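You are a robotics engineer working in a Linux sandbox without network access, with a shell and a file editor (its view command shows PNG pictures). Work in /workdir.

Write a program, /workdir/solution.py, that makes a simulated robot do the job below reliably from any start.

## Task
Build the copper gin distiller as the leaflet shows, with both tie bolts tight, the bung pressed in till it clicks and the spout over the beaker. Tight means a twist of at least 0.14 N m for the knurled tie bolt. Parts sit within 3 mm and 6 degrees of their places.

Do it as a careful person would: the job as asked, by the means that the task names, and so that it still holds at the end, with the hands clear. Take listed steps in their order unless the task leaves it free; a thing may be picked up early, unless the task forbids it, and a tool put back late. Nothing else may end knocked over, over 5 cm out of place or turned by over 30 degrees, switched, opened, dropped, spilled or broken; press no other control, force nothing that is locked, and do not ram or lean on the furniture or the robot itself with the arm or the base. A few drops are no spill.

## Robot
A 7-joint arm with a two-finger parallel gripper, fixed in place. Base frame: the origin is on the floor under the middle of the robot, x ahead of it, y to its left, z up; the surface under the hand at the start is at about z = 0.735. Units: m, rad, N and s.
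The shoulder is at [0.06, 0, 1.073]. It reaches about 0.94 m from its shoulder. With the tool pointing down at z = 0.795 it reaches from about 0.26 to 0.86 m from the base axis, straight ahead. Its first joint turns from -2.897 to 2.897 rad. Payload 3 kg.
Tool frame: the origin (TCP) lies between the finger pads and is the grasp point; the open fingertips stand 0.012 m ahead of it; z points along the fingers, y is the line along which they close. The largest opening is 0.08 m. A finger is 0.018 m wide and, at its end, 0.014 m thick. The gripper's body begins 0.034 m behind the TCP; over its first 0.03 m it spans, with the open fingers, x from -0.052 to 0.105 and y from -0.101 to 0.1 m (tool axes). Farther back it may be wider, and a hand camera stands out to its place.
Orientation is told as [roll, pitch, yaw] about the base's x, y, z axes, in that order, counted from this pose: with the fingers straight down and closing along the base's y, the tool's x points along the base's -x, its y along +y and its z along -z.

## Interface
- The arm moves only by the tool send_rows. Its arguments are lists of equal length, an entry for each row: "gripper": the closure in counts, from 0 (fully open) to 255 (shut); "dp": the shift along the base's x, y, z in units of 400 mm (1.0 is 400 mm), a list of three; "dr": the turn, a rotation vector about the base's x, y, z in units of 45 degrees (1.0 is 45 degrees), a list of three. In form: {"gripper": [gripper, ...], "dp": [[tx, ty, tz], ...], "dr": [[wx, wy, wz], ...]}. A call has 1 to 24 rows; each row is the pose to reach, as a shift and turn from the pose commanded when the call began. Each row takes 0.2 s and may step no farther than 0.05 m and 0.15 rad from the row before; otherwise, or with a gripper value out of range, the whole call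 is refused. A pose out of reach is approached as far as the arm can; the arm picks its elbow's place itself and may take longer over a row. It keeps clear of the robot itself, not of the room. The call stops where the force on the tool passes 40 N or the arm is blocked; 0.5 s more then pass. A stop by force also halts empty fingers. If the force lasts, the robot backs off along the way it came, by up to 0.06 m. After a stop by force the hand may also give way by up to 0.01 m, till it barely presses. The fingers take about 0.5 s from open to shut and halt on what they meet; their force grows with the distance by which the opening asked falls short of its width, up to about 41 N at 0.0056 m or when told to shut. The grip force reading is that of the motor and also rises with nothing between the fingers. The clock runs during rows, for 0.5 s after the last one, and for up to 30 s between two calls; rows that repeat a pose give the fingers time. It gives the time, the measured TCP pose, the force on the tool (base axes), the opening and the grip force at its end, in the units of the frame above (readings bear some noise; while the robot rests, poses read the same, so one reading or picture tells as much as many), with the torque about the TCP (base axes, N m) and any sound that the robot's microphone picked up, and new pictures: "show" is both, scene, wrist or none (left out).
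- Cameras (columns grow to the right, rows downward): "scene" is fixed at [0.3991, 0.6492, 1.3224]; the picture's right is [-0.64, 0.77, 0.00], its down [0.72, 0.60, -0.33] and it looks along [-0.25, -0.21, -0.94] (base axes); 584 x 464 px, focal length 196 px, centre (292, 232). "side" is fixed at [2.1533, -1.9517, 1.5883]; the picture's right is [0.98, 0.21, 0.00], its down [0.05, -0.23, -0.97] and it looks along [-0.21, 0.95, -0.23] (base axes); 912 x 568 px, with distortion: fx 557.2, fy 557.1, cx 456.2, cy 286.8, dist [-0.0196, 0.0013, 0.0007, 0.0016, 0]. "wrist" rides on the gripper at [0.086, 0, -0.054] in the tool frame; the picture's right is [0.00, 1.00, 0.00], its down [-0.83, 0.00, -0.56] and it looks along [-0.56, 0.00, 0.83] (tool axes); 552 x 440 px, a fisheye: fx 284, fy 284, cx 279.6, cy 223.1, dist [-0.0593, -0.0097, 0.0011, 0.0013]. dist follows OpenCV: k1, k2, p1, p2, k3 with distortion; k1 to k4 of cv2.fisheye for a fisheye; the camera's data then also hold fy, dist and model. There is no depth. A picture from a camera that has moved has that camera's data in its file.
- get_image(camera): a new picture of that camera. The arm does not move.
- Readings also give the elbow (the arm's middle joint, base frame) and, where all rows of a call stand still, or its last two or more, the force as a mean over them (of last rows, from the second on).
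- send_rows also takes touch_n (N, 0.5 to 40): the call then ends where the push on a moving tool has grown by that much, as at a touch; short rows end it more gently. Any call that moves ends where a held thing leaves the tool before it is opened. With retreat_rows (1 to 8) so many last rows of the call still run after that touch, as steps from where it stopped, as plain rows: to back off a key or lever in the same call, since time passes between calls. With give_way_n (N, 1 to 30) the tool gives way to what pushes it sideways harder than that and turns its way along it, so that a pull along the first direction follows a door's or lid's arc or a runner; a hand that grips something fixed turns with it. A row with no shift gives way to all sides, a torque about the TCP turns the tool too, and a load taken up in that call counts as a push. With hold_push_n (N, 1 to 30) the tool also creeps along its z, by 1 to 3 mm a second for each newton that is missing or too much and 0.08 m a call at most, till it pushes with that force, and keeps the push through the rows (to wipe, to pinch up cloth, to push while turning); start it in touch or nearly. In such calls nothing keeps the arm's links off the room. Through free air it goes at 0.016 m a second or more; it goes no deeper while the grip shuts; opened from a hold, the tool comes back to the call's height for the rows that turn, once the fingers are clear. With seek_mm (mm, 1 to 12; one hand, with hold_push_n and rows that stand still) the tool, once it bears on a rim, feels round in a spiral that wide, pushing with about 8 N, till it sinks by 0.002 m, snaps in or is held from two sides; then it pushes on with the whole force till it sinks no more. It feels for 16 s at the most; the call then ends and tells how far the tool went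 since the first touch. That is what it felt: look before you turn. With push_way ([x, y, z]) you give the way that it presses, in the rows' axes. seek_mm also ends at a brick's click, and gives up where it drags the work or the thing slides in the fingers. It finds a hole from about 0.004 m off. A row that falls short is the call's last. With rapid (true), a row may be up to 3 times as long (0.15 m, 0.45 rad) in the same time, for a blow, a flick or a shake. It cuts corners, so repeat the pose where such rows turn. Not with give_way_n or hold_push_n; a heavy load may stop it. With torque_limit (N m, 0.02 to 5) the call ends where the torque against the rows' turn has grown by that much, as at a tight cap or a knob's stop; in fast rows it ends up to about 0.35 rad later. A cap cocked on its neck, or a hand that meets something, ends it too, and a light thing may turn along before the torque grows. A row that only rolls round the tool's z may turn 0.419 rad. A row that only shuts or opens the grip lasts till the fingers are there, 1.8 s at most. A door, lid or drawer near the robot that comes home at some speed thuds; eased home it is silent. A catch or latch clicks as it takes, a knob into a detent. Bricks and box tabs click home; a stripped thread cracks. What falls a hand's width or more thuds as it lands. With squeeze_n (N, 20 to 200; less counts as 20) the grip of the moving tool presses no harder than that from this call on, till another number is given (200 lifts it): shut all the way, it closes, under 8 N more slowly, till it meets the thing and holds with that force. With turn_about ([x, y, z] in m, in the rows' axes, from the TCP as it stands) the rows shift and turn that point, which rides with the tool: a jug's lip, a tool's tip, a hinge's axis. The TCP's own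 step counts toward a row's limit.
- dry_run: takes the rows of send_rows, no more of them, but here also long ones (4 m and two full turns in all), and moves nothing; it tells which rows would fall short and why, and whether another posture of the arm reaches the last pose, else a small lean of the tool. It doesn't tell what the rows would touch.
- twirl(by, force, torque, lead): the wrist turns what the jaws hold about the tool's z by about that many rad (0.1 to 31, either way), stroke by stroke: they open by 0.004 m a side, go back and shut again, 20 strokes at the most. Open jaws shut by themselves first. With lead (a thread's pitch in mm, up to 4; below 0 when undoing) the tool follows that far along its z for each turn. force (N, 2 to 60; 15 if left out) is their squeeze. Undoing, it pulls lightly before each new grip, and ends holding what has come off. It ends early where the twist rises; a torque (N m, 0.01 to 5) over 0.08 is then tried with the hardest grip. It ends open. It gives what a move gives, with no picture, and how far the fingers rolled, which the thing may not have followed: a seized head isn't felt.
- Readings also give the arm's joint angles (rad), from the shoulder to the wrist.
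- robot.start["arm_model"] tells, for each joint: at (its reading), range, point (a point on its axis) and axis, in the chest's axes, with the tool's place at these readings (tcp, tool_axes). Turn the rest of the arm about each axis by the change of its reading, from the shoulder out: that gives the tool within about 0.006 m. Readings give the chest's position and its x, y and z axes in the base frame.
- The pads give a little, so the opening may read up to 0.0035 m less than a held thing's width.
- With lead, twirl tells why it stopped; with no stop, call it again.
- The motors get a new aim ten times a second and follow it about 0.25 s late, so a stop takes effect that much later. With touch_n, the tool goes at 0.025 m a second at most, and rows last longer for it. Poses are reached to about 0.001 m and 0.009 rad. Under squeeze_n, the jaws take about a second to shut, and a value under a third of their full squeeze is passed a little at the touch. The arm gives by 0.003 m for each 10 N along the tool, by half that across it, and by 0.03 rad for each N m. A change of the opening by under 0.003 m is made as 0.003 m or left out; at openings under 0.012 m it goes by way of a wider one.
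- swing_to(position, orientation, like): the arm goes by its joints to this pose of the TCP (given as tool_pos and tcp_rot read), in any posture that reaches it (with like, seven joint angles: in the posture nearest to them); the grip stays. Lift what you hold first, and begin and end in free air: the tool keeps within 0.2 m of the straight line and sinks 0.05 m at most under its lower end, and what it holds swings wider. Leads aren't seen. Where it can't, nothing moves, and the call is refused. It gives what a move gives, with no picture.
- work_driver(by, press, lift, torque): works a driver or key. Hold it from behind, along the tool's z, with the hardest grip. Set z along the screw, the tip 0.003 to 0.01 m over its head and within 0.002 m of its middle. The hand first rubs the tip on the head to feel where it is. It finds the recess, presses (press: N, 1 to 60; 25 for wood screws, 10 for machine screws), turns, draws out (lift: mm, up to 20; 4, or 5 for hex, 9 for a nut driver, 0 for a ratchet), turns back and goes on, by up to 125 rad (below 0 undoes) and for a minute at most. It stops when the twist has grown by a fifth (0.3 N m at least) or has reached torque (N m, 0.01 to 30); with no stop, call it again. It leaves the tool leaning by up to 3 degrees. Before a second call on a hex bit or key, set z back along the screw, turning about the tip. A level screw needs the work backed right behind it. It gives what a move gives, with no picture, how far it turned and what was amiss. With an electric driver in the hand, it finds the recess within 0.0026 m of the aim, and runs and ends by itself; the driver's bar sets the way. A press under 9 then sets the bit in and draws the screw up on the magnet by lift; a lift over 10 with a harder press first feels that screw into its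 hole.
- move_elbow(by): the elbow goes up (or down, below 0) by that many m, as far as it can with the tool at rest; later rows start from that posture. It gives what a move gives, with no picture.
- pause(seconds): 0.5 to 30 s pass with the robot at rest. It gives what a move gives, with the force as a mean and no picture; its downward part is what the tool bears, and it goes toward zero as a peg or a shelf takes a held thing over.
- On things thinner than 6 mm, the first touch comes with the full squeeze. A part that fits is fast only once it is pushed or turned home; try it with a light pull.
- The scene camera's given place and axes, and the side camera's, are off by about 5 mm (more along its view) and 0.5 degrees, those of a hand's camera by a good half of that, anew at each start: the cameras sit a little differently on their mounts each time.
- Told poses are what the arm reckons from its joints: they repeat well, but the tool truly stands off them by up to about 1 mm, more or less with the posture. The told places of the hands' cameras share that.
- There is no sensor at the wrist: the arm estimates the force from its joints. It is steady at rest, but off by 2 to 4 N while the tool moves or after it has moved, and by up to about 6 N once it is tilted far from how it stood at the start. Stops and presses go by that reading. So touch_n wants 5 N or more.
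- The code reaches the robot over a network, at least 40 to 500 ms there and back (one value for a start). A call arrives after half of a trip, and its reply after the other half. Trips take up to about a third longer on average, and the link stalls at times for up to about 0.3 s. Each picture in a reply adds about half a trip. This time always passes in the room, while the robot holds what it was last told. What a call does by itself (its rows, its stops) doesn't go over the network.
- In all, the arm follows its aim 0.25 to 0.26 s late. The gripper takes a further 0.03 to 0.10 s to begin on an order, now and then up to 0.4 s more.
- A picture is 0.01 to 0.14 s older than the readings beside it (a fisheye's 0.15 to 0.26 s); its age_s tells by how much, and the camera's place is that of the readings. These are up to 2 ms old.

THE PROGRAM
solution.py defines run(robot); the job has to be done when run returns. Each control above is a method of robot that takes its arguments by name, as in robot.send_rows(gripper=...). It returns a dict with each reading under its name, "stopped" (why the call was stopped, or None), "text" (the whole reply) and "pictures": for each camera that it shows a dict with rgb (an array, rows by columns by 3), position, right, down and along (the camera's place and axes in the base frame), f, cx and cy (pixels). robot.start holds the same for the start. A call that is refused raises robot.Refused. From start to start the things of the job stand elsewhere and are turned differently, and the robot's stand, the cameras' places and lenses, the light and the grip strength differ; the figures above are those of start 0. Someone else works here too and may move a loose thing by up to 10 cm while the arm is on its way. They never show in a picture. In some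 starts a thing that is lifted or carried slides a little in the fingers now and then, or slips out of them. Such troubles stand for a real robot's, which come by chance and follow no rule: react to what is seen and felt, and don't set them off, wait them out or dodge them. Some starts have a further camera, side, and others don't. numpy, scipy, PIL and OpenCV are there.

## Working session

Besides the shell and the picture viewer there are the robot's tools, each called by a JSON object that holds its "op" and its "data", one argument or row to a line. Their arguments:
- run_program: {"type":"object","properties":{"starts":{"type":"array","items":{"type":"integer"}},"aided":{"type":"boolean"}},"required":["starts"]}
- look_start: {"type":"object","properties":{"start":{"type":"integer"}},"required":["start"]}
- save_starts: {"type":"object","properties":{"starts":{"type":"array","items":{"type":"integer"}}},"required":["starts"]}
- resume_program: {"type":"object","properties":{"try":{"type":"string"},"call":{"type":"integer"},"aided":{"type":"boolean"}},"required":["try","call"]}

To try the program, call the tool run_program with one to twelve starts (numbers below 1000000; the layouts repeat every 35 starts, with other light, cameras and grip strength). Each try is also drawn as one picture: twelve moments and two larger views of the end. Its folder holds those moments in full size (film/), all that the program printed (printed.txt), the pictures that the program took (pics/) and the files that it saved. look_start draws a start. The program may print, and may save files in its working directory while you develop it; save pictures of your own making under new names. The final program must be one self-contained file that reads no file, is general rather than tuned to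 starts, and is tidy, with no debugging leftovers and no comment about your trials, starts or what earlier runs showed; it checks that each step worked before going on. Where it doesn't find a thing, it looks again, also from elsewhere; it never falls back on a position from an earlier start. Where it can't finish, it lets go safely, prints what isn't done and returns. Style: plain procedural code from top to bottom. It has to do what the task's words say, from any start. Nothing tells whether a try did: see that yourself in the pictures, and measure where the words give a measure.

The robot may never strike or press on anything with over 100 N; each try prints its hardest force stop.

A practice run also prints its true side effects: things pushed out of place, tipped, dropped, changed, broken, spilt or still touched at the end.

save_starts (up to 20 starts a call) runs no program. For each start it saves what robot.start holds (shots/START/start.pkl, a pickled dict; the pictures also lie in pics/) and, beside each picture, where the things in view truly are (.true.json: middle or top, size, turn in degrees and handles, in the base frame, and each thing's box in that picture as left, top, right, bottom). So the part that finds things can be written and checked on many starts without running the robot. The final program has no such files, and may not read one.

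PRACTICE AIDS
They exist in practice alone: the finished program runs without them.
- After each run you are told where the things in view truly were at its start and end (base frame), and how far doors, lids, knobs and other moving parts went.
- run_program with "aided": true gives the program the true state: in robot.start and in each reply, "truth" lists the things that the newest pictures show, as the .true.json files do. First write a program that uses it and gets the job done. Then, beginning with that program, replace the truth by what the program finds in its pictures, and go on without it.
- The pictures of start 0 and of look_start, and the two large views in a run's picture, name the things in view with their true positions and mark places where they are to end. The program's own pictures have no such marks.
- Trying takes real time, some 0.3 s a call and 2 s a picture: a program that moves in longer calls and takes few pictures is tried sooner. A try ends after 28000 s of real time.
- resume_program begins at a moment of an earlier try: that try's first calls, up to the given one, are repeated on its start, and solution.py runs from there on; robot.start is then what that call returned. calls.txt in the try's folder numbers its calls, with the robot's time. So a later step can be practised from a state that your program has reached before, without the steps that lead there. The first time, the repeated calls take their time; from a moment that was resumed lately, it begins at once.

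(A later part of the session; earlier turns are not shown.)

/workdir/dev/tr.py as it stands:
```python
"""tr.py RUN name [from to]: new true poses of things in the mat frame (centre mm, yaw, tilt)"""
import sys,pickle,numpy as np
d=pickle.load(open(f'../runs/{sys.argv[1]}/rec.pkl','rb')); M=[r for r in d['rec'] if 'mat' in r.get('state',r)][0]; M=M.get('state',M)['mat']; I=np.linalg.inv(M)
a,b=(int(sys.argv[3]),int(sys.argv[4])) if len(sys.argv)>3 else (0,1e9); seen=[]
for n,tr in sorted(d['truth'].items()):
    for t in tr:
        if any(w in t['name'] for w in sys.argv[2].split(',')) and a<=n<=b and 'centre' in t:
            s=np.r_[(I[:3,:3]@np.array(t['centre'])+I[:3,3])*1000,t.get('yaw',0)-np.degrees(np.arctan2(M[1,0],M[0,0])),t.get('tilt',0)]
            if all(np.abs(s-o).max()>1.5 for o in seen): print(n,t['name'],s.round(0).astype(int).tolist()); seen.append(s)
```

```bash
cd /workdir/dev; cat m5_bolts.py dbg.py lg.sh lq.sh; ./lg.sh 024_start23 | cut -c1-200 | tail -70
```

```text
# ---------------------------------------------------------------- the tie bolts

STROKE, PITCH, TIGHT = 1.4, 1.0, 0.22
LEAD = PITCH / 1000 / (2 * np.pi)


def astride(bolt, roll, rise=0.0):
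    """The tool with its fingers round a bolt's knob, rolled from where both are equally far from the dome."""
    return shifted(grip_on(0.159, 0, bolt['yaw'] - roll), carry(bolt['T'], [0, 0, 0.16]) + (rise - 0.16) * UP)


def find_knob(robot, bolt, rise):
    """Measure a knob from both ends of a stroke. Gives how high it stands over the head's ear, or None."""
    head, views = [thing for thing in built() if thing['kind'] == 'head'][0], []
    for roll in (STROKE / 2, -STROKE / 2):
        move(robot, astride(bolt, roll, rise), 0.01, 2)
        views.append(snap(robot))
    score, bolt['T'] = refit('knob', bolt['T'], views, np.diag([0.001, 0.001, 0.0015, 0, 0, 0]))
    report('knob', score, bolt)
    return (bolt['T'] - head['T'])[2, 3] + 0.142 if score > 0.3 else None


def reach_knob(robot, bolt):
    """Bring the open fingers over a knob. Gives how high it stands over the head's ear, or None."""
    options = []
    for bolt['yaw'] in heading(built()[0]['T']) + np.array([0.5, -0.5]) * np.pi:
        q, awkward = postures([astride(bolt, 0)])
        options.append((awkward[0] + abs(q[0, 6] - ARM['limits'][6].mean()), bolt['yaw']))
    bolt['yaw'] = min(options)[1]
    set_jaws(robot, 0.035)
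    return find_knob(robot, bolt, 0.025) if travel(robot, astride(bolt, 0, 0.04)) else None


def turn_down(robot, bolt, gap, torque):
    """Turn a bolt till its knob is within the gap over the ear or, close to that, the twist has reached the torque, in
    short strokes that keep the fingers off the dome. Gives how far it turned and whether the twist ended it."""
    turned_by, stopped = 0, False
    if reach_knob(robot, bolt) is not None:
        while not stopped and turned_by < 90:
            heights = np.arange(find_knob(robot, bolt, 0) or gap, gap, -STROKE * LEAD)[1:]
            for height in heights[:10]:
                move(robot, astride(bolt, -STROKE / 2), 0.01, 2)
                reply = note(robot.twirl(by=STROKE, force=15, torque=torque if height < 0.0015 else TIGHT, lead=PITCH))
                turned_by += reply['fingers rolled']
                bolt['T'] = shifted(bolt['T'], -LEAD * reply['fingers rolled'] * UP)
                stopped = 'torque asked' in (reply['stopped'] or '')
                if stopped:
                    break
            if len(heights) <= 10:
                break
    move(robot, shifted(STATE['tool'], 0.04 * UP), 0.01)
    report('turned', turned_by, stopped, bolt)
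    return turned_by, stopped


def fasten(robot):
    """Run both bolts down before either bears on the head, which it would tip; then tighten them by turns."""
    bolts = [thing for thing in built() if thing['kind'] == 'bolt']
    for bolt in bolts[::-1]:
        turn_down(robot, bolt, 0.0006, 0.1)
    done = 0
    for bolt, torque in zip(bolts * 4, [0.1] + [TIGHT] * 7):
        turned_by, stopped = turn_down(robot, bolt, -0.003, torque)
        done = (done + 1 if turned_by < 0.3 else 1) if stopped and torque == TIGHT else 0
        if done == 2:
            return True
    return False


def run(robot):
    learn_arm(robot.start)
    note(robot.start)
    STATE['grip'] = 0
    if not THINGS and not survey(robot):
        print('Not done: the still was not found, so nothing is built.')
        return
    for number, step in list(enumerate(STEPS))[len(built()) - 1:]:
        if step[0] == 'condenser' and not fasten(robot):
            print('Not done: the tie bolts are not both tight; the condenser and the pipe are not fitted.')
            break
        if not do_step(robot, *step):
            print('Not done:', ', '.join(later[0] for later in STEPS[number:]) + '.')
            break
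    else:
        print('The still is built.')
    move(robot, shifted(STATE['tool'], 0.06 * UP), 0.02)


import pickle as _pk, time as _tm, traceback as _tb, sys as _sys
_LOG=open('log.txt','w'); _REC=[]; _N=[0,0.0]; _TR={}
def _say(*a): print(f'[{_N[0]} {_N[1]:.0f}s]',*a,file=_LOG,flush=True)
def _mm(v): return np.round(np.asarray(v)*1000,1).tolist()
def _slim(): return [{k:v for k,v in t.items() if k!='views'} for t in THINGS]
def _inbase(T):
    E=inverse(built()[0]['T'])@T
    return f"{_mm(E[:3,3])} tilt {np.degrees(np.arccos(min(1,E[2,2]))):.1f}"
def report(*a):
    _say('REPORT',*[_inbase(x['T']) if isinstance(x,dict) else round(x,4) if isinstance(x,float) else x for x in a])
class _Robot:
    def __init__(s,r): s.r=r; s.start=r.start; s.Refused=r.Refused
    def __getattr__(s,name):
        def call(**k):
            try: r=getattr(s.r,name)(**k)
            except s.r.Refused as e: _say(name,'REFUSED',e); raise
            _N[0]+=1; _N[1]=r.get('t',_N[1])
            if 'truth' in r: _TR[_N[0]]=r['truth']
            opts={a:b for a,b in k.items() if a not in('by','gripper','dp','dr','position','orientation','like','camera')}
            if name!='get_image' and (opts or r.get('stopped') or 'reach' in r['text'] or r.get('sound')):
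                extra={a:b for a,b in r.items() if a not in ('t','tool_pos','tcp_rot','ft_force','torque','finger_gap','finger_force','joint angles','elbow','text','pictures','truth','chest position','chest axes','mean force','stopped','stops so far',"joints allow a turn about the tool's z of") and b is not None and not a.startswith('stopped in')}
                _say('  ',name,opts,'F',np.round(r['ft_force'],1).tolist(),'M',np.round(r['torque'],2).tolist(),'gap',r['finger_gap'],extra or '',_inbase(pose(r['tool_pos'])) if 'limit' in (r['stopped'] or '') and THINGS else '',(r['stopped'] or '').split(';')[0][:110])
            return r
        return call
def _wrap(name,after):
    f=globals()[name]
    def g(*a,**k):
        t0=_tm.process_time(); pre=_slim(); r=f(*a,**k); after(a,r,pre,_tm.process_time()-t0); return r
    globals()[name]=g
def _rec(tag,view): _REC.append(dict(tag=tag,call=view.get('call'),gap=view['gap'],things=_slim(),lens=STATE['lens'],balance=STATE['balance'],mat=STATE['mat'],tool=STATE['tool']))
def _old(pre,thing): return pre[[t is thing for t in THINGS].index(True)]
_wrap('snap',lambda a,r,pre,dt:r.update(call=_N[0]))
_wrap('confirm',lambda a,r,pre,dt:(_say('confirm',a[0]['kind'],r,round(a[0]['score'],2),'d',_mm(middle(a[0]['kind'],a[0]['T'])-middle(a[0]['kind'],_old(pre,a[0])['T'])),_inbase(a[0]['T'])),_rec('confirm '+a[0]['kind'],a[1])))
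def _gh(a,r,pre,dt):
    o=_old(pre,a[0])['hold']; n=a[0]['hold']; k=a[0]['kind']; _REC.append(dict(tag='hold',call=_N[0],kind=k,old=o,new=n,tool=STATE['tool'],doubt=a[2],state={}))
    _say('hold',k,round(a[0]['score'],2),'d',_mm(middle(k,n)-middle(k,o)),'rot',np.degrees(Rotation.from_matrix(n[:3,:3]@o[:3,:3].T).as_rotvec()).round(1).tolist())
_wrap('gauge_hold',_gh)
_wrap('gauge_still',lambda a,r,pre,dt:(_say('still d',_mm(THINGS[0]['T'][:3,3]-pre[0]['T'][:3,3]),*[t['kind']+' '+_inbase(t['T']) for t in a[1] if t['kind']!='base']),_rec('still',a[0])))
_wrap('take_stock',lambda a,r,pre,dt:_say('stock',f'{dt:.0f}s',*[f"{t['kind']} {t['score']:.2f} {_inbase(t['T'])};" for t in THINGS[len(pre):]],'MISSING',missing()))
_wrap('choose_grip',lambda a,r,pre,dt:_say('grip' if r[0]<5 else 'GRIP',a[0]['kind'],f'{r[0]:.1f} lean {np.degrees(np.arctan2(r[1][2,0],-r[1][2,2])):.0f} w{r[2]*1000:.0f} {dt:.1f}s'))
_wrap('choose_pinch',lambda a,r,pre,dt:_say('PINCH',a[0]['kind'],f'{r[0]:.1f} w{r[2]*1000:.0f} {dt:.1f}s',r[1] is not None and _mm(r[1][:3,3]),r[1] is not None and round(np.degrees(np.arccos(-(a[0]['T']@r[1])[2,2]*.9999)))))
_wrap('pick_out',lambda a,r,pre,dt:_say('pick_out',r,f'{dt:.0f}s'))
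_wrap('matches',lambda a,r,pre,dt:_REC.append(dict(tag='matches',kind=a[0],calls=[(v['call'],v['gap']) for v in a[1]],guesses=a[3],count=a[4],spots=(a[2].min(0),a[2].max(0)) if len(a[2]) else None,found=r[:6],call=_N[0],things=pre,state=dict(STATE),arm=ARM)))
_wrap('seated',lambda a,r,pre,dt:(r or _say('NOT SEATED'),_rec('seated '+a[1]['kind'],a[3][0])))
_wrap('take',lambda a,r,pre,dt:r or _say('TAKE FAILED'))
_wrap('travel',lambda a,r,pre,dt:(not r or dt>3) and _say('travel',r,f'{dt:.1f}s'))
def _ck(a,r,pre,dt):
    _REC.append(dict(tag='state',call=_N[0],things=_slim(),state=dict(STATE),arm=ARM)); _say('DONE' if r is not False else 'FAILED',a[1])
_wrap('do_step',_ck)
_wrap('fasten',lambda a,r,pre,dt:_ck((0,'fasten'),r,pre,dt))
_wrap('survey',lambda a,r,pre,dt:_ck((0,'survey'),r,pre,dt))
_IDS={116035: 0, 194423: 1, 114244: 2, 84848: 3, 205433: 4, 119263: 5, 86612: 6, 73710: 7, 81700: 8, 91107: 9, 81756: 10, 114267: 11, 108141: 12, 125499: 13, 91147: 14, 116008: 15, 92872: 16, 152941: 17, 89415: 18, 92938: 19, 114210: 20, 122770: 21, 121014: 22, 91103: 23, 119270: 24, 127234: 25, 108135: 26, 86622: 27, 89348: 28, 122742: 29, 122734: 30, 81672: 31, 108071: 32, 116038: 33, 125434: 34}
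_S=[-1]
_run=run
def run(robot):
    w=robot.start.get('pictures',{}).get('scene'); _S[0]=_IDS.get(int(round(float(np.dot(w['position'],[1e4,3e4,7e4])))),-1) if w else -1; _say('start',_S[0])
    try: _run(_Robot(robot))
    except Exception: _say(*[l for l in _tb.format_exc().splitlines() if '^^' not in l and '~~' not in l and '_tm.' not in l and 'in g' not in l][-7:]); print(_tb.format_exc()[-60:])
    _say('END cpu',_tm.process_time())
    _pk.dump(dict(rec=_REC,truth=_TR),open('rec.pkl','wb'))
#!/bin/bash
# compact log: lg.sh run from to
grep -v "drift\|\] grip\|DONE\|squeeze_n\|'touch_n': 8} F.*[0-9]  $" /workdir/runs/$1/log.txt | awk -v a=${2:-0} -v b=${3:-99999} '{n=substr($1,2)+0; if(n>=a&&n<=b)print}' | sed -e 's/ [0-9]*s\]//; s/^\[//; s/send_rows //; s/REPORT //; s/, /,/g; s/: the force on the tool changed by as much as was asked//; s/ M \[[^]]*\]//; s/   */ /g' | cut -c1-${4:-150}
#!/bin/bash
./lg.sh $1 ${2:-0} ${3:-99999} 400 | grep -v " still d\| hold \|confirm .* True\|touch_n.*[0-9] *$\| placed \|stock\|pick_out True\|GRIP .* inf\| found \|LOST\|travel True" | sed 's/\(inspect [a-z]* [^t]*tilt [0-9.]* [0-9.]*\).*/\1/; s/ (the readings.*//; s/the force on the tool passed its //' | cut -c1-${4:-130}
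0 start 23
62 stock 101s condenser 0.47 [545.4,-53.3,-8.8] tilt 0.0; pipe 0.42 [305.0,-125.0,-0.1] tilt 0.2; bolt 0.48 [400.5,49.7,-0.6] tilt 1.3; bolt 0.54 [460
66 confirm beaker True 0.47 d [-0.3,-0.1,-0.5] [164.9,-124.2,-0.2] tilt 0.0
68 {'touch_n': 8} F [-0.1,1.1,0.4] gap 0.053 
69 confirm beaker True 0.56 d [0.1,0.1,0.1] [164.7,-124.1,-0.0] tilt 0.0
76 hold beaker 0.49 d [0.0,0.1,-0.1] rot [-0.0,0.0,-0.0]
76 still d [-0.4,-0.6,-0.2]
77 {'touch_n': 8} F [-0.2,-1.1,-1.4] gap 0.0403 
78 hold beaker 0.54 d [-0.1,0.1,0.3] rot [-0.0,-0.0,-0.0]
78 still d [-0.1,-0.3,-0.0]
79 {'touch_n': 8} F [-0.6,-0.5,-1.7] gap 0.0403 
80 {'touch_n': 6} F [-1.3,-1.0,-0.2] gap 0.0403 stopped in row 8
80 beaker short -0.0006 True
83 beaker placed 0.6734 [124.4,-52.0,14.0] tilt 0.0 free 0.6836 [124.0,-51.8,13.8] tilt 0.4 0.0006 0.0011
90 confirm thermometer True 0.7 d [0.1,0.0,0.2] [463.2,-101.3,0.0] tilt 0.0
92 {'touch_n': 8} F [-0.4,0.0,-0.1] gap 0.0403 
93 confirm thermometer True 0.6 d [0.1,0.1,0.3] [463.1,-101.3,0.3] tilt 0.0
100 hold thermometer 0.49 d [0.0,0.0,0.2] rot [0.0,0.0,-0.0]
100 still d [0.2,0.7,0.2]
101 {'touch_n': 8} F [-0.7,-0.6,-0.6] gap 0.0291 
102 hold thermometer 0.53 d [0.0,0.1,-0.2] rot [-0.0,0.0,-0.0]
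102 still d [0.1,0.1,0.0]
103 {'touch_n': 8} F [-0.9,0.6,0.2] gap 0.0291 
104 {'touch_n': 6} F [-0.6,0.6,-0.5] gap 0.0291 
105 {'touch_n': 6} F [-0.9,-0.3,0.6] gap 0.0291 stopped in row 10
105 thermometer short 0.0003 True
108 thermometer placed 0.6508 [-39.9,-25.7,78.0] tilt 0.0 free 0.6628 [-40.0,-25.7,78.3] tilt 0.1 0.0012 0.0013
116 confirm bung True 0.53 d [-0.7,-1.2,-1.1] [-251.0,-257.9,-9.6] tilt 28.3
118 {'touch_n': 8} F [-0.2,0.6,-0.6] gap 0.0341 
119 confirm bung False 0.29 d [0.0,0.0,0.0] [-251.0,-257.9,-9.6] tilt 28.3
125 hold bung 0.19 d [0.0,0.0,0.0] rot [0.0,0.0,0.0]
125 hold bung 0.27 d [-3.7,0.7,0.5] rot [-0.2,-10.7,-0.1]
125 still d [-0.3,-0.3,-0.3]
126 {'touch_n': 8} F [0.0,1.2,-0.6] gap 0.0223 
127 hold bung 0.32 d [-0.1,0.0,-0.4] rot [-0.0,-0.0,0.0]
127 still d [-0.3,-0.4,-0.2]
128 {'touch_n': 8} F [-0.2,1.6,-0.2] gap 0.0226 
129 {'touch_n': 6} F [-0.7,1.1,-0.1] gap 0.0226 stopped in row 8
129 bung short 0.007 True
132 bung placed 0.3115 [-39.2,28.7,85.9] tilt 0.0 free 0.3123 [-39.1,28.6,86.0] tilt 0.1 0.0021 0.0021
138 {'touch_n': 20} F [-1.9,-1.1,1.8] gap 0.0 stopped in row 10
138 bung 0.0093 None
140 {'touch_n': 28} F [-0.5,1.3,3.7] gap 0.0 stopped in row 14
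140 bung 0.0088 None
142 {'touch_n': 36} F [-1.4,1.0,3.9] gap 0.0 stopped in row 15
142 bung 0.0089 None
143 FAILED bung
144 END cpu 138.147017521
```

```bash
cd /workdir/dev; grep stock ../runs/024_start23/log.txt | tr ';' '\n'; python tr.py 024_start23 bung | head -40; cat env.py; cat v1_shapes.py v2_kit.py
```

```text
[62 95s] stock 101s condenser 0.47 [545.4, -53.3, -8.8] tilt 0.0
 pipe 0.42 [305.0, -125.0, -0.1] tilt 0.2
 bolt 0.48 [400.5, 49.7, -0.6] tilt 1.3
 bolt 0.54 [460.3, 49.6, -0.4] tilt 1.2
 head 0.41 [423.0, -201.8, -0.1] tilt 0.0
 chamber 0.57 [235.3, 35.2, -0.4] tilt 0.0
 plate 0.51 [102.0, -215.5, 0.1] tilt 0.0
 plate 0.47 [-64.1, -233.6, 0.2] tilt 1.4
 plate 0.45 [119.1, 151.2, -8.7] tilt 0.0
 glass 0.56 [-304.8, -40.6, 0.0] tilt 0.0
 glass 0.54 [-229.9, 43.5, 0.1] tilt 0.0
 glass 0.54 [-304.8, -145.4, 0.2] tilt 0.0
 bung 0.35 [-254.4, -256.7, -7.9] tilt 33.0
 cap 0.38 [-308.8, -214.3, 0.0] tilt 0.0
 cap 0.37 [-160.8, -199.1, 0.2] tilt 0.0
 cap 0.35 [-224.9, -145.1, 0.2] tilt 0.0
 thermometer 0.72 [464.1, -101.8, -0.4] tilt 0.0
 basket 0.47 [230.1, -55.2, -0.0] tilt 0.0
 beaker 0.43 [164.8, -123.9, 0.4] tilt 0.0
 MISSING []
import os,sys
os.environ['OMP_NUM_THREADS']=os.environ['OPENBLAS_NUM_THREADS']='1'
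MODS=[m for m in ('head.py','v1_shapes.py','v2_kit.py','v3_vision.py','v4_find.py','m1_arm.py','m2_plan.py','m3_look.py','m4_job.py','m5_bolts.py') if os.path.exists(m)]
for m in MODS+['devtools.py','data.py']: exec(compile(open(m).read(),m,'exec'))
cv2.setNumThreads(1)

# ---------------------------------------------------------------- geometry

UP = np.array([0.0, 0.0, 1.0])
DOWNWARD = np.diag([-1.0, 1.0, -1.0])


def unit(v):
    v = np.asarray(v, float)
    return v / (np.linalg.norm(v, axis=-1, keepdims=True) + 1e-12)


def ramp(x, low, high):
    return np.clip((x - low) / (high - low), 0, 1)


def wrap(angle):
    return (angle + np.pi) % (2 * np.pi) - np.pi


def turn(rotvec):
    return Rotation.from_rotvec(rotvec).as_matrix()


def turn_z(angle):
    return turn(np.multiply.outer(angle, UP))


def turn_between(a, b):
    axis = np.cross(unit(a), unit(b))
    if np.linalg.norm(axis) < 1e-9:
        axis = 1e-9 * np.cross(a, [1.0, 0.3, 0.2])
    return turn(unit(axis) * angle_between(a, b))


def angle_between(a, b):
    return np.arccos(np.clip((unit(a) * unit(b)).sum(-1), -1, 1))


def pose(position=(0, 0, 0), rotation=np.eye(3)):
    """One 4 x 4 pose, or an array of them."""
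    T = np.zeros(np.broadcast_shapes(np.shape(position)[:-1], np.shape(rotation)[:-2]) + (4, 4))
    T[..., :3, :3], T[..., :3, 3], T[..., 3, 3] = rotation, position, 1
    return T


def inverse(T):
    return np.linalg.inv(T)


def carry(T, points):
    return np.asarray(points, float) @ T[:3, :3].T + T[:3, 3]


def shifted(T, shift):
    return pose(T[..., :3, 3] + shift, T[..., :3, :3])


def heading(T):
    return float(np.arctan2(T[1, 0], T[0, 0]))


def lattice(*axes):
    return np.stack(np.meshgrid(*axes, indexing='ij'), -1).reshape(-1, len(axes))


def spread(rows, count):
    """So many rows, taken evenly from an array."""
    return rows[(np.arange(count) * 0.618034 % 1 * len(rows)).astype(int)]


# ---------------------------------------------------------------- the kit (sizes in mm)

COPPER, BRASS, RED, WHITE, PALE, DULL, ANY = range(7)


def make_shape(bodies=(), rods=(), sheets=()):
    """A shape, in metres, from turned bodies (x, y, profile of (radius, height, colour)), rods (from, to, radius,
    colour) and sheets (corner, two sides, colour): its sharp rims, its round flanks, its skin and what it fills."""
    rims, flanks, lines, skin, solids, starts = [], [], [], [], [], []
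    for x, y, profile in bodies:
        starts.append(len(skin))
        rz = np.array([p[:2] for p in profile], float)
        low = rz[:, 1].min()
        grid = np.zeros((int((rz[:, 1].max() - low) * 4) + 4, int(rz[:, 0].max() * 4) + 4), np.uint8)
        cv2.fillPoly(grid, [np.round((rz - [0, low]) * 4).astype(np.int32) + [0, 1]], 1)
        solids.append((x, y, low, cv2.erode(grid, np.ones((5, 5), np.uint8)) > 0))
        for i, (r, z, colour) in enumerate(profile):
            dr, dz = rz[(i + 1) % len(rz)] - rz[i]
            before, after = unit(rz[i] - rz[i - 1]), unit([dr, dz])
            bend = np.arctan2(before[0] * after[1] - before[1] * after[0], before @ after)
            if r > 0 and (abs(bend) > 0.42 or colour != profile[i - 1][2]):
                for a in np.linspace(0, 2 * np.pi, int(24 + 1.8 * r), endpoint=False):
                    rims.append((x + r * np.cos(a), y + r * np.sin(a), z, -np.sin(a), np.cos(a), 0, 1 if bend > 0 else 0.4))
            count = max(1, round(np.hypot(dr, dz) / 3))
            for s in (np.arange(count) + 0.5) / count:
                radius = r + s * dr
                if dz > 0:
                    flanks.append((x, y, radius, z + s * dz, dr / dz))
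                for a in np.linspace(0, 2 * np.pi, int(1.5 * radius), endpoint=False) + 2.4 * s * count:
                    skin.append((x + radius * np.cos(a), y + radius * np.sin(a), z + s * dz,
                                 after[1] * np.cos(a), after[1] * np.sin(a), -after[0], colour))
    for a, b, radius, colour in rods:
        starts.append(len(skin))
        a, b = np.array(a, float), np.array(b, float)
        count = max(1, round(np.linalg.norm(b - a) / (3 if radius else 5)))
        side = unit(np.cross(b - a, [0.5, 0.6, 0.7]))
        for s in (np.arange(count) + 0.5) / count:
            normals = turn(np.outer(np.arange(6) * np.pi / 3 + 2.4 * s * count, unit(b - a))) @ side
            lines.append((*(a + s * (b - a)), *unit(b - a), radius))
            skin += [(*(a + s * (b - a) + radius * n), *n, colour) for n in normals[:6 if radius else 1]]
    for corner, u, v, colour in sheets:
        starts.append(len(skin))
        shares = lattice(*[np.linspace(0, 1, int(np.linalg.norm(side) / 12) + 2) for side in (u, v)])
        skin += [(*p, *unit(np.cross(u, v)), colour) for p in corner + shares @ [u, v]]
    metric = [0.001] * 3 + [1] * 4
    rims, skin = np.reshape(rims, (-1, 7)) * metric, np.array(skin) * metric
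    hull = np.vstack([skin[:, :3], rims[:, :3]])
    return dict(rims=rims, skin=skin, hull=hull, middle=(hull.min(0) + hull.max(0)) / 2, sketches={},
                pieces=[spread(piece, 150) for piece in np.split(skin[:, :3], starts[1:])],
                flanks=np.reshape(flanks, (-1, 5)) * [0.001, 0.001, 0.001, 0.001, 1],
                lines=np.reshape(lines, (-1, 7)) * [0.001, 0.001, 0.001, 1, 1, 1, 0.001], solids=solids, bodies=bodies)


def turned(colour, *points, at=(0, 0)):
    return *at, [(*p, colour)[:3] for p in points]


def tube(at, outer, bore, low, high, colour=BRASS):
    return turned(colour, (bore, low), (outer, low), (outer, high), (bore, high), at=at)


def bent(points, radius, colour):
    return [(a, b, radius, colour) for a, b in zip(points, points[1:])]


def frame(x0, x1, y0, y1, z):
    return bent([(x0, y0, z), (x1, y0, z), (x1, y1, z), (x0, y1, z), (x0, y0, z)], 0, ANY)


def crate(width, depth, height, colour):
    x, y = width / 2, depth / 2
    walls = [((-x, -y, 0), (width, 0, 0)), ((x, -y, 0), (0, depth, 0)), ((-x, y, 0), (0, -depth, 0))]
    return make_shape(rods=frame(-x, x, -y, y, height), sheets=[(*wall, (0, 0, height), colour) for wall in walls]
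                      + [((-x, -y, height), (width, 0, 0), (0, depth, 0), ANY)])


NUTS, WELL, PORT, POST, RING = [(0, -46), (0, 46)], (-39.8, -26.9), (-39.8, 26.9), (125, 0), (125, -52)
SPOUT = (bent([(0, -19, 41.5), (0, -47, 35.8), (0, -53, 27), (0, -53.5, 4)], 3.3, COPPER)
         + [((0, 19, z), (0, 34, z), 2.8, BRASS) for z in (67, 125.5)])
KNOB = [(11.25, 152, BRASS), (11.2, 166, BRASS), (9.4, 168, BRASS), (0, 168)]
SHAPES = dict(
    base=make_shape(
        [turned(COPPER, (0, 12), (60.5, 12), (65.4, 20.5), (65, 66.3), (58.1, 76.8), (24, 77.5, DULL), (0, 77.5)),
         tube((0, 0), 29, 24.4, 77.5, 88), tube(WELL, 7, 4, 77.5, 102), tube(PORT, 11.5, 7.3, 77.5, 91.5),
         tube(RING, 25.2, 22.4, 12, 18), *[tube(nut, 8, 3.9, 77.5, 89.5) for nut in NUTS],
         turned(BRASS, (0, 12), (19.8, 12), (19.8, 13.6), (8.5, 20), (8.5, 80), (16.2, 86), (17, 110.5), (12.6, 110.2),
                (12.6, 89.2), (0, 89.2), at=POST)], frame(-75, 175, -80, 80, 12)),
    plate=make_shape([turned(COPPER, (0, 0), (22.5, 0), (22.5, 3.8), (28.8, 3.8), (29, 9), (23.6, 9.3), (21.3, 12.9), (6, 13),
                             (6.1, 22.2), (4.7, 23.7), (0, 23.7))]),
    cap=make_shape([turned(BRASS, (6.5, 0), (11, 0), (11, 11.6), (9.5, 14.1), (0, 15.5), (0, 11), (6.5, 11))]),
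    glass=make_shape([turned(WHITE, (24.2, 0), (27.6, 0), (27.8, 2), (27.4, 2, ANY), (27.3, 26.2), (28.1, 26.4), (28, 28.2),
                             (23.7, 28.2, ANY))]),
    chamber=make_shape([turned(COPPER, (0, 0), (22.5, 0), (22.5, 4), (29, 4), (29, 40.1), (24.7, 40.1), (24.5, 8), (0, 8))]),
    basket=make_shape([turned(DULL, (0, 0), (22, 0), (22.2, 26), (20.2, 26), (20, 20), (0, 20))]),
    head=make_shape([turned(COPPER, (0, 0), (22.5, 0), (22.5, 4), (29, 4), (29, 10), (23.5, 10), (22.5, 17), (18, 25),
                            (10.5, 31, BRASS), (10.5, 44, BRASS), (7.3, 44, BRASS), (7, 31), (0, 31)),
                     *[tube(nut, 10.5, 4.2, 4, 10, COPPER) for nut in NUTS]]),
    condenser=make_shape(
        [turned(COPPER, (0, 0, BRASS), (11.6, 0, BRASS), (11.6, 22), (19, 28), (19, 135, BRASS), (19, 140), (19, 151.2),
                (10.5, 159.5, BRASS), (10.5, 174, BRASS), (7.4, 174, BRASS), (7, 159.5), (0, 159.5))], SPOUT),
    spout=make_shape(rods=SPOUT),
    thermometer=make_shape([turned(ANY, (0, 0), (2.45, 0), (2.45, 25), (15, 26.2), (15, 36.2), (13.6, 37.2, PALE), (0, 37.2))]),
    beaker=make_shape([turned(DULL, (0, 0), (21, 0), (21, 55), (19.4, 55), (19.4, 3), (0, 3))]),
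    bung=make_shape([turned(RED, (0, 0), (5, 0), (6.4, 3), (6.4, 11.7), (11.9, 11.7), (11.9, 23.7), (10.45, 25.7), (0, 25.7))]),
    bolt=make_shape([turned(ANY, (0, 0), (2.6, 0), (2.8, 152, BRASS), *KNOB)]),
    knob=make_shape([turned(BRASS, (0, 152), *KNOB)]),
    sheath=make_shape([tube((0, 0), 11, 4, 0, 50, ANY)]),
    pipe=make_shape(rods=bent([(-62.5, 0, 0), (-62.5, 0, 34), (-60.2, 0, 42.7), (-53.8, 0, 49.2), (-45, 0, 51.5), (45, 0, 51.5),
                               (53.8, 0, 49.2), (60.2, 0, 42.7), (62.5, 0, 34), (62.5, 0, 0)], 5.9, COPPER)),
    holders=make_shape([tube((-60, -165), 15, 7, 0, 13.5, ANY), tube((320, -200), 10.5, 4, 0, 25, ANY),
                        tube((435, -40), 20, 12.5, 0, 21, ANY), *[tube((x, -125), 14, 7, 0, 14, ANY) for x in (242.5, 367.5)],
                        *[tube((x, 50), 11, 4, 0, 50, ANY) for x in (400, 460)],
                        *[turned(ANY, (0, 0), (16, 0), (16, 7), (0, 7), at=(-145, y)) for y in (35, -55, -145)]]),
    leaflet=make_shape(rods=bent([(-205, 0, 0), (205, 0, 0), (205, 148, 256), (-205, 148, 256), (-205, 0, 0)], 0, ANY),
                       sheets=[((-205, 0, 0), (410, 0, 0), (0, 148, 256), WHITE)]),
    bin=crate(228, 300, 100, DULL),
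    box=crate(157, 149, 76, ANY),
    counter=crate(200, 240, 208, ANY))
TABLE, TABLE_FRONT, MAT, MAT_HEIGHT = 0.735, -0.285, (-0.388, 0.488, -0.245, 0.082), 0.009
BOARD, BOARD_HEIGHT, BOILER_RADIUS, BOILER_HEIGHT = (-0.075, 0.175, -0.08, 0.08), 0.012, 0.058, 0.0775
COUNTER = (0.692, 0.232, -MAT_HEIGHT)
PADS, PAD_RADIUS, PAD_HEIGHT = [(-0.145, 0.035), (-0.145, -0.055), (-0.145, -0.145)], 0.016, 0.007
HOLDERS = dict(bolt=[(0.4, 0.05, 0.025), (0.46, 0.05, 0.025)], pipe=[(0.305, -0.125, 0.007)])
ROUND = ('plate', 'cap', 'glass', 'chamber', 'basket', 'thermometer', 'beaker', 'bung', 'bolt', 'sheath')

# How a part can lie once it has fallen over: its tilt and its turn about its own axis (degrees).
LIES = dict(plate=[(150, 0), (90, 0)], cap=[(90, 0), (180, 0)], glass=[(90, 0)], chamber=[(90, 0), (180, 0)],
            basket=[(90, 0), (180, 0)], beaker=[(90, 0), (180, 0)], bung=[(60, 0), (90, 0), (180, 0)],
            thermometer=[(66, 0), (90, 0), (180, 0)], bolt=[(88, 0), (180, 0)], pipe=[(90, 0)],
            head=[(119, 73), (119, 110), (144, 0), (180, 0)],
            condenser=[(90, 76), (90, 284), (104, 28), (104, 332), (90, 120), (90, 240)])
```

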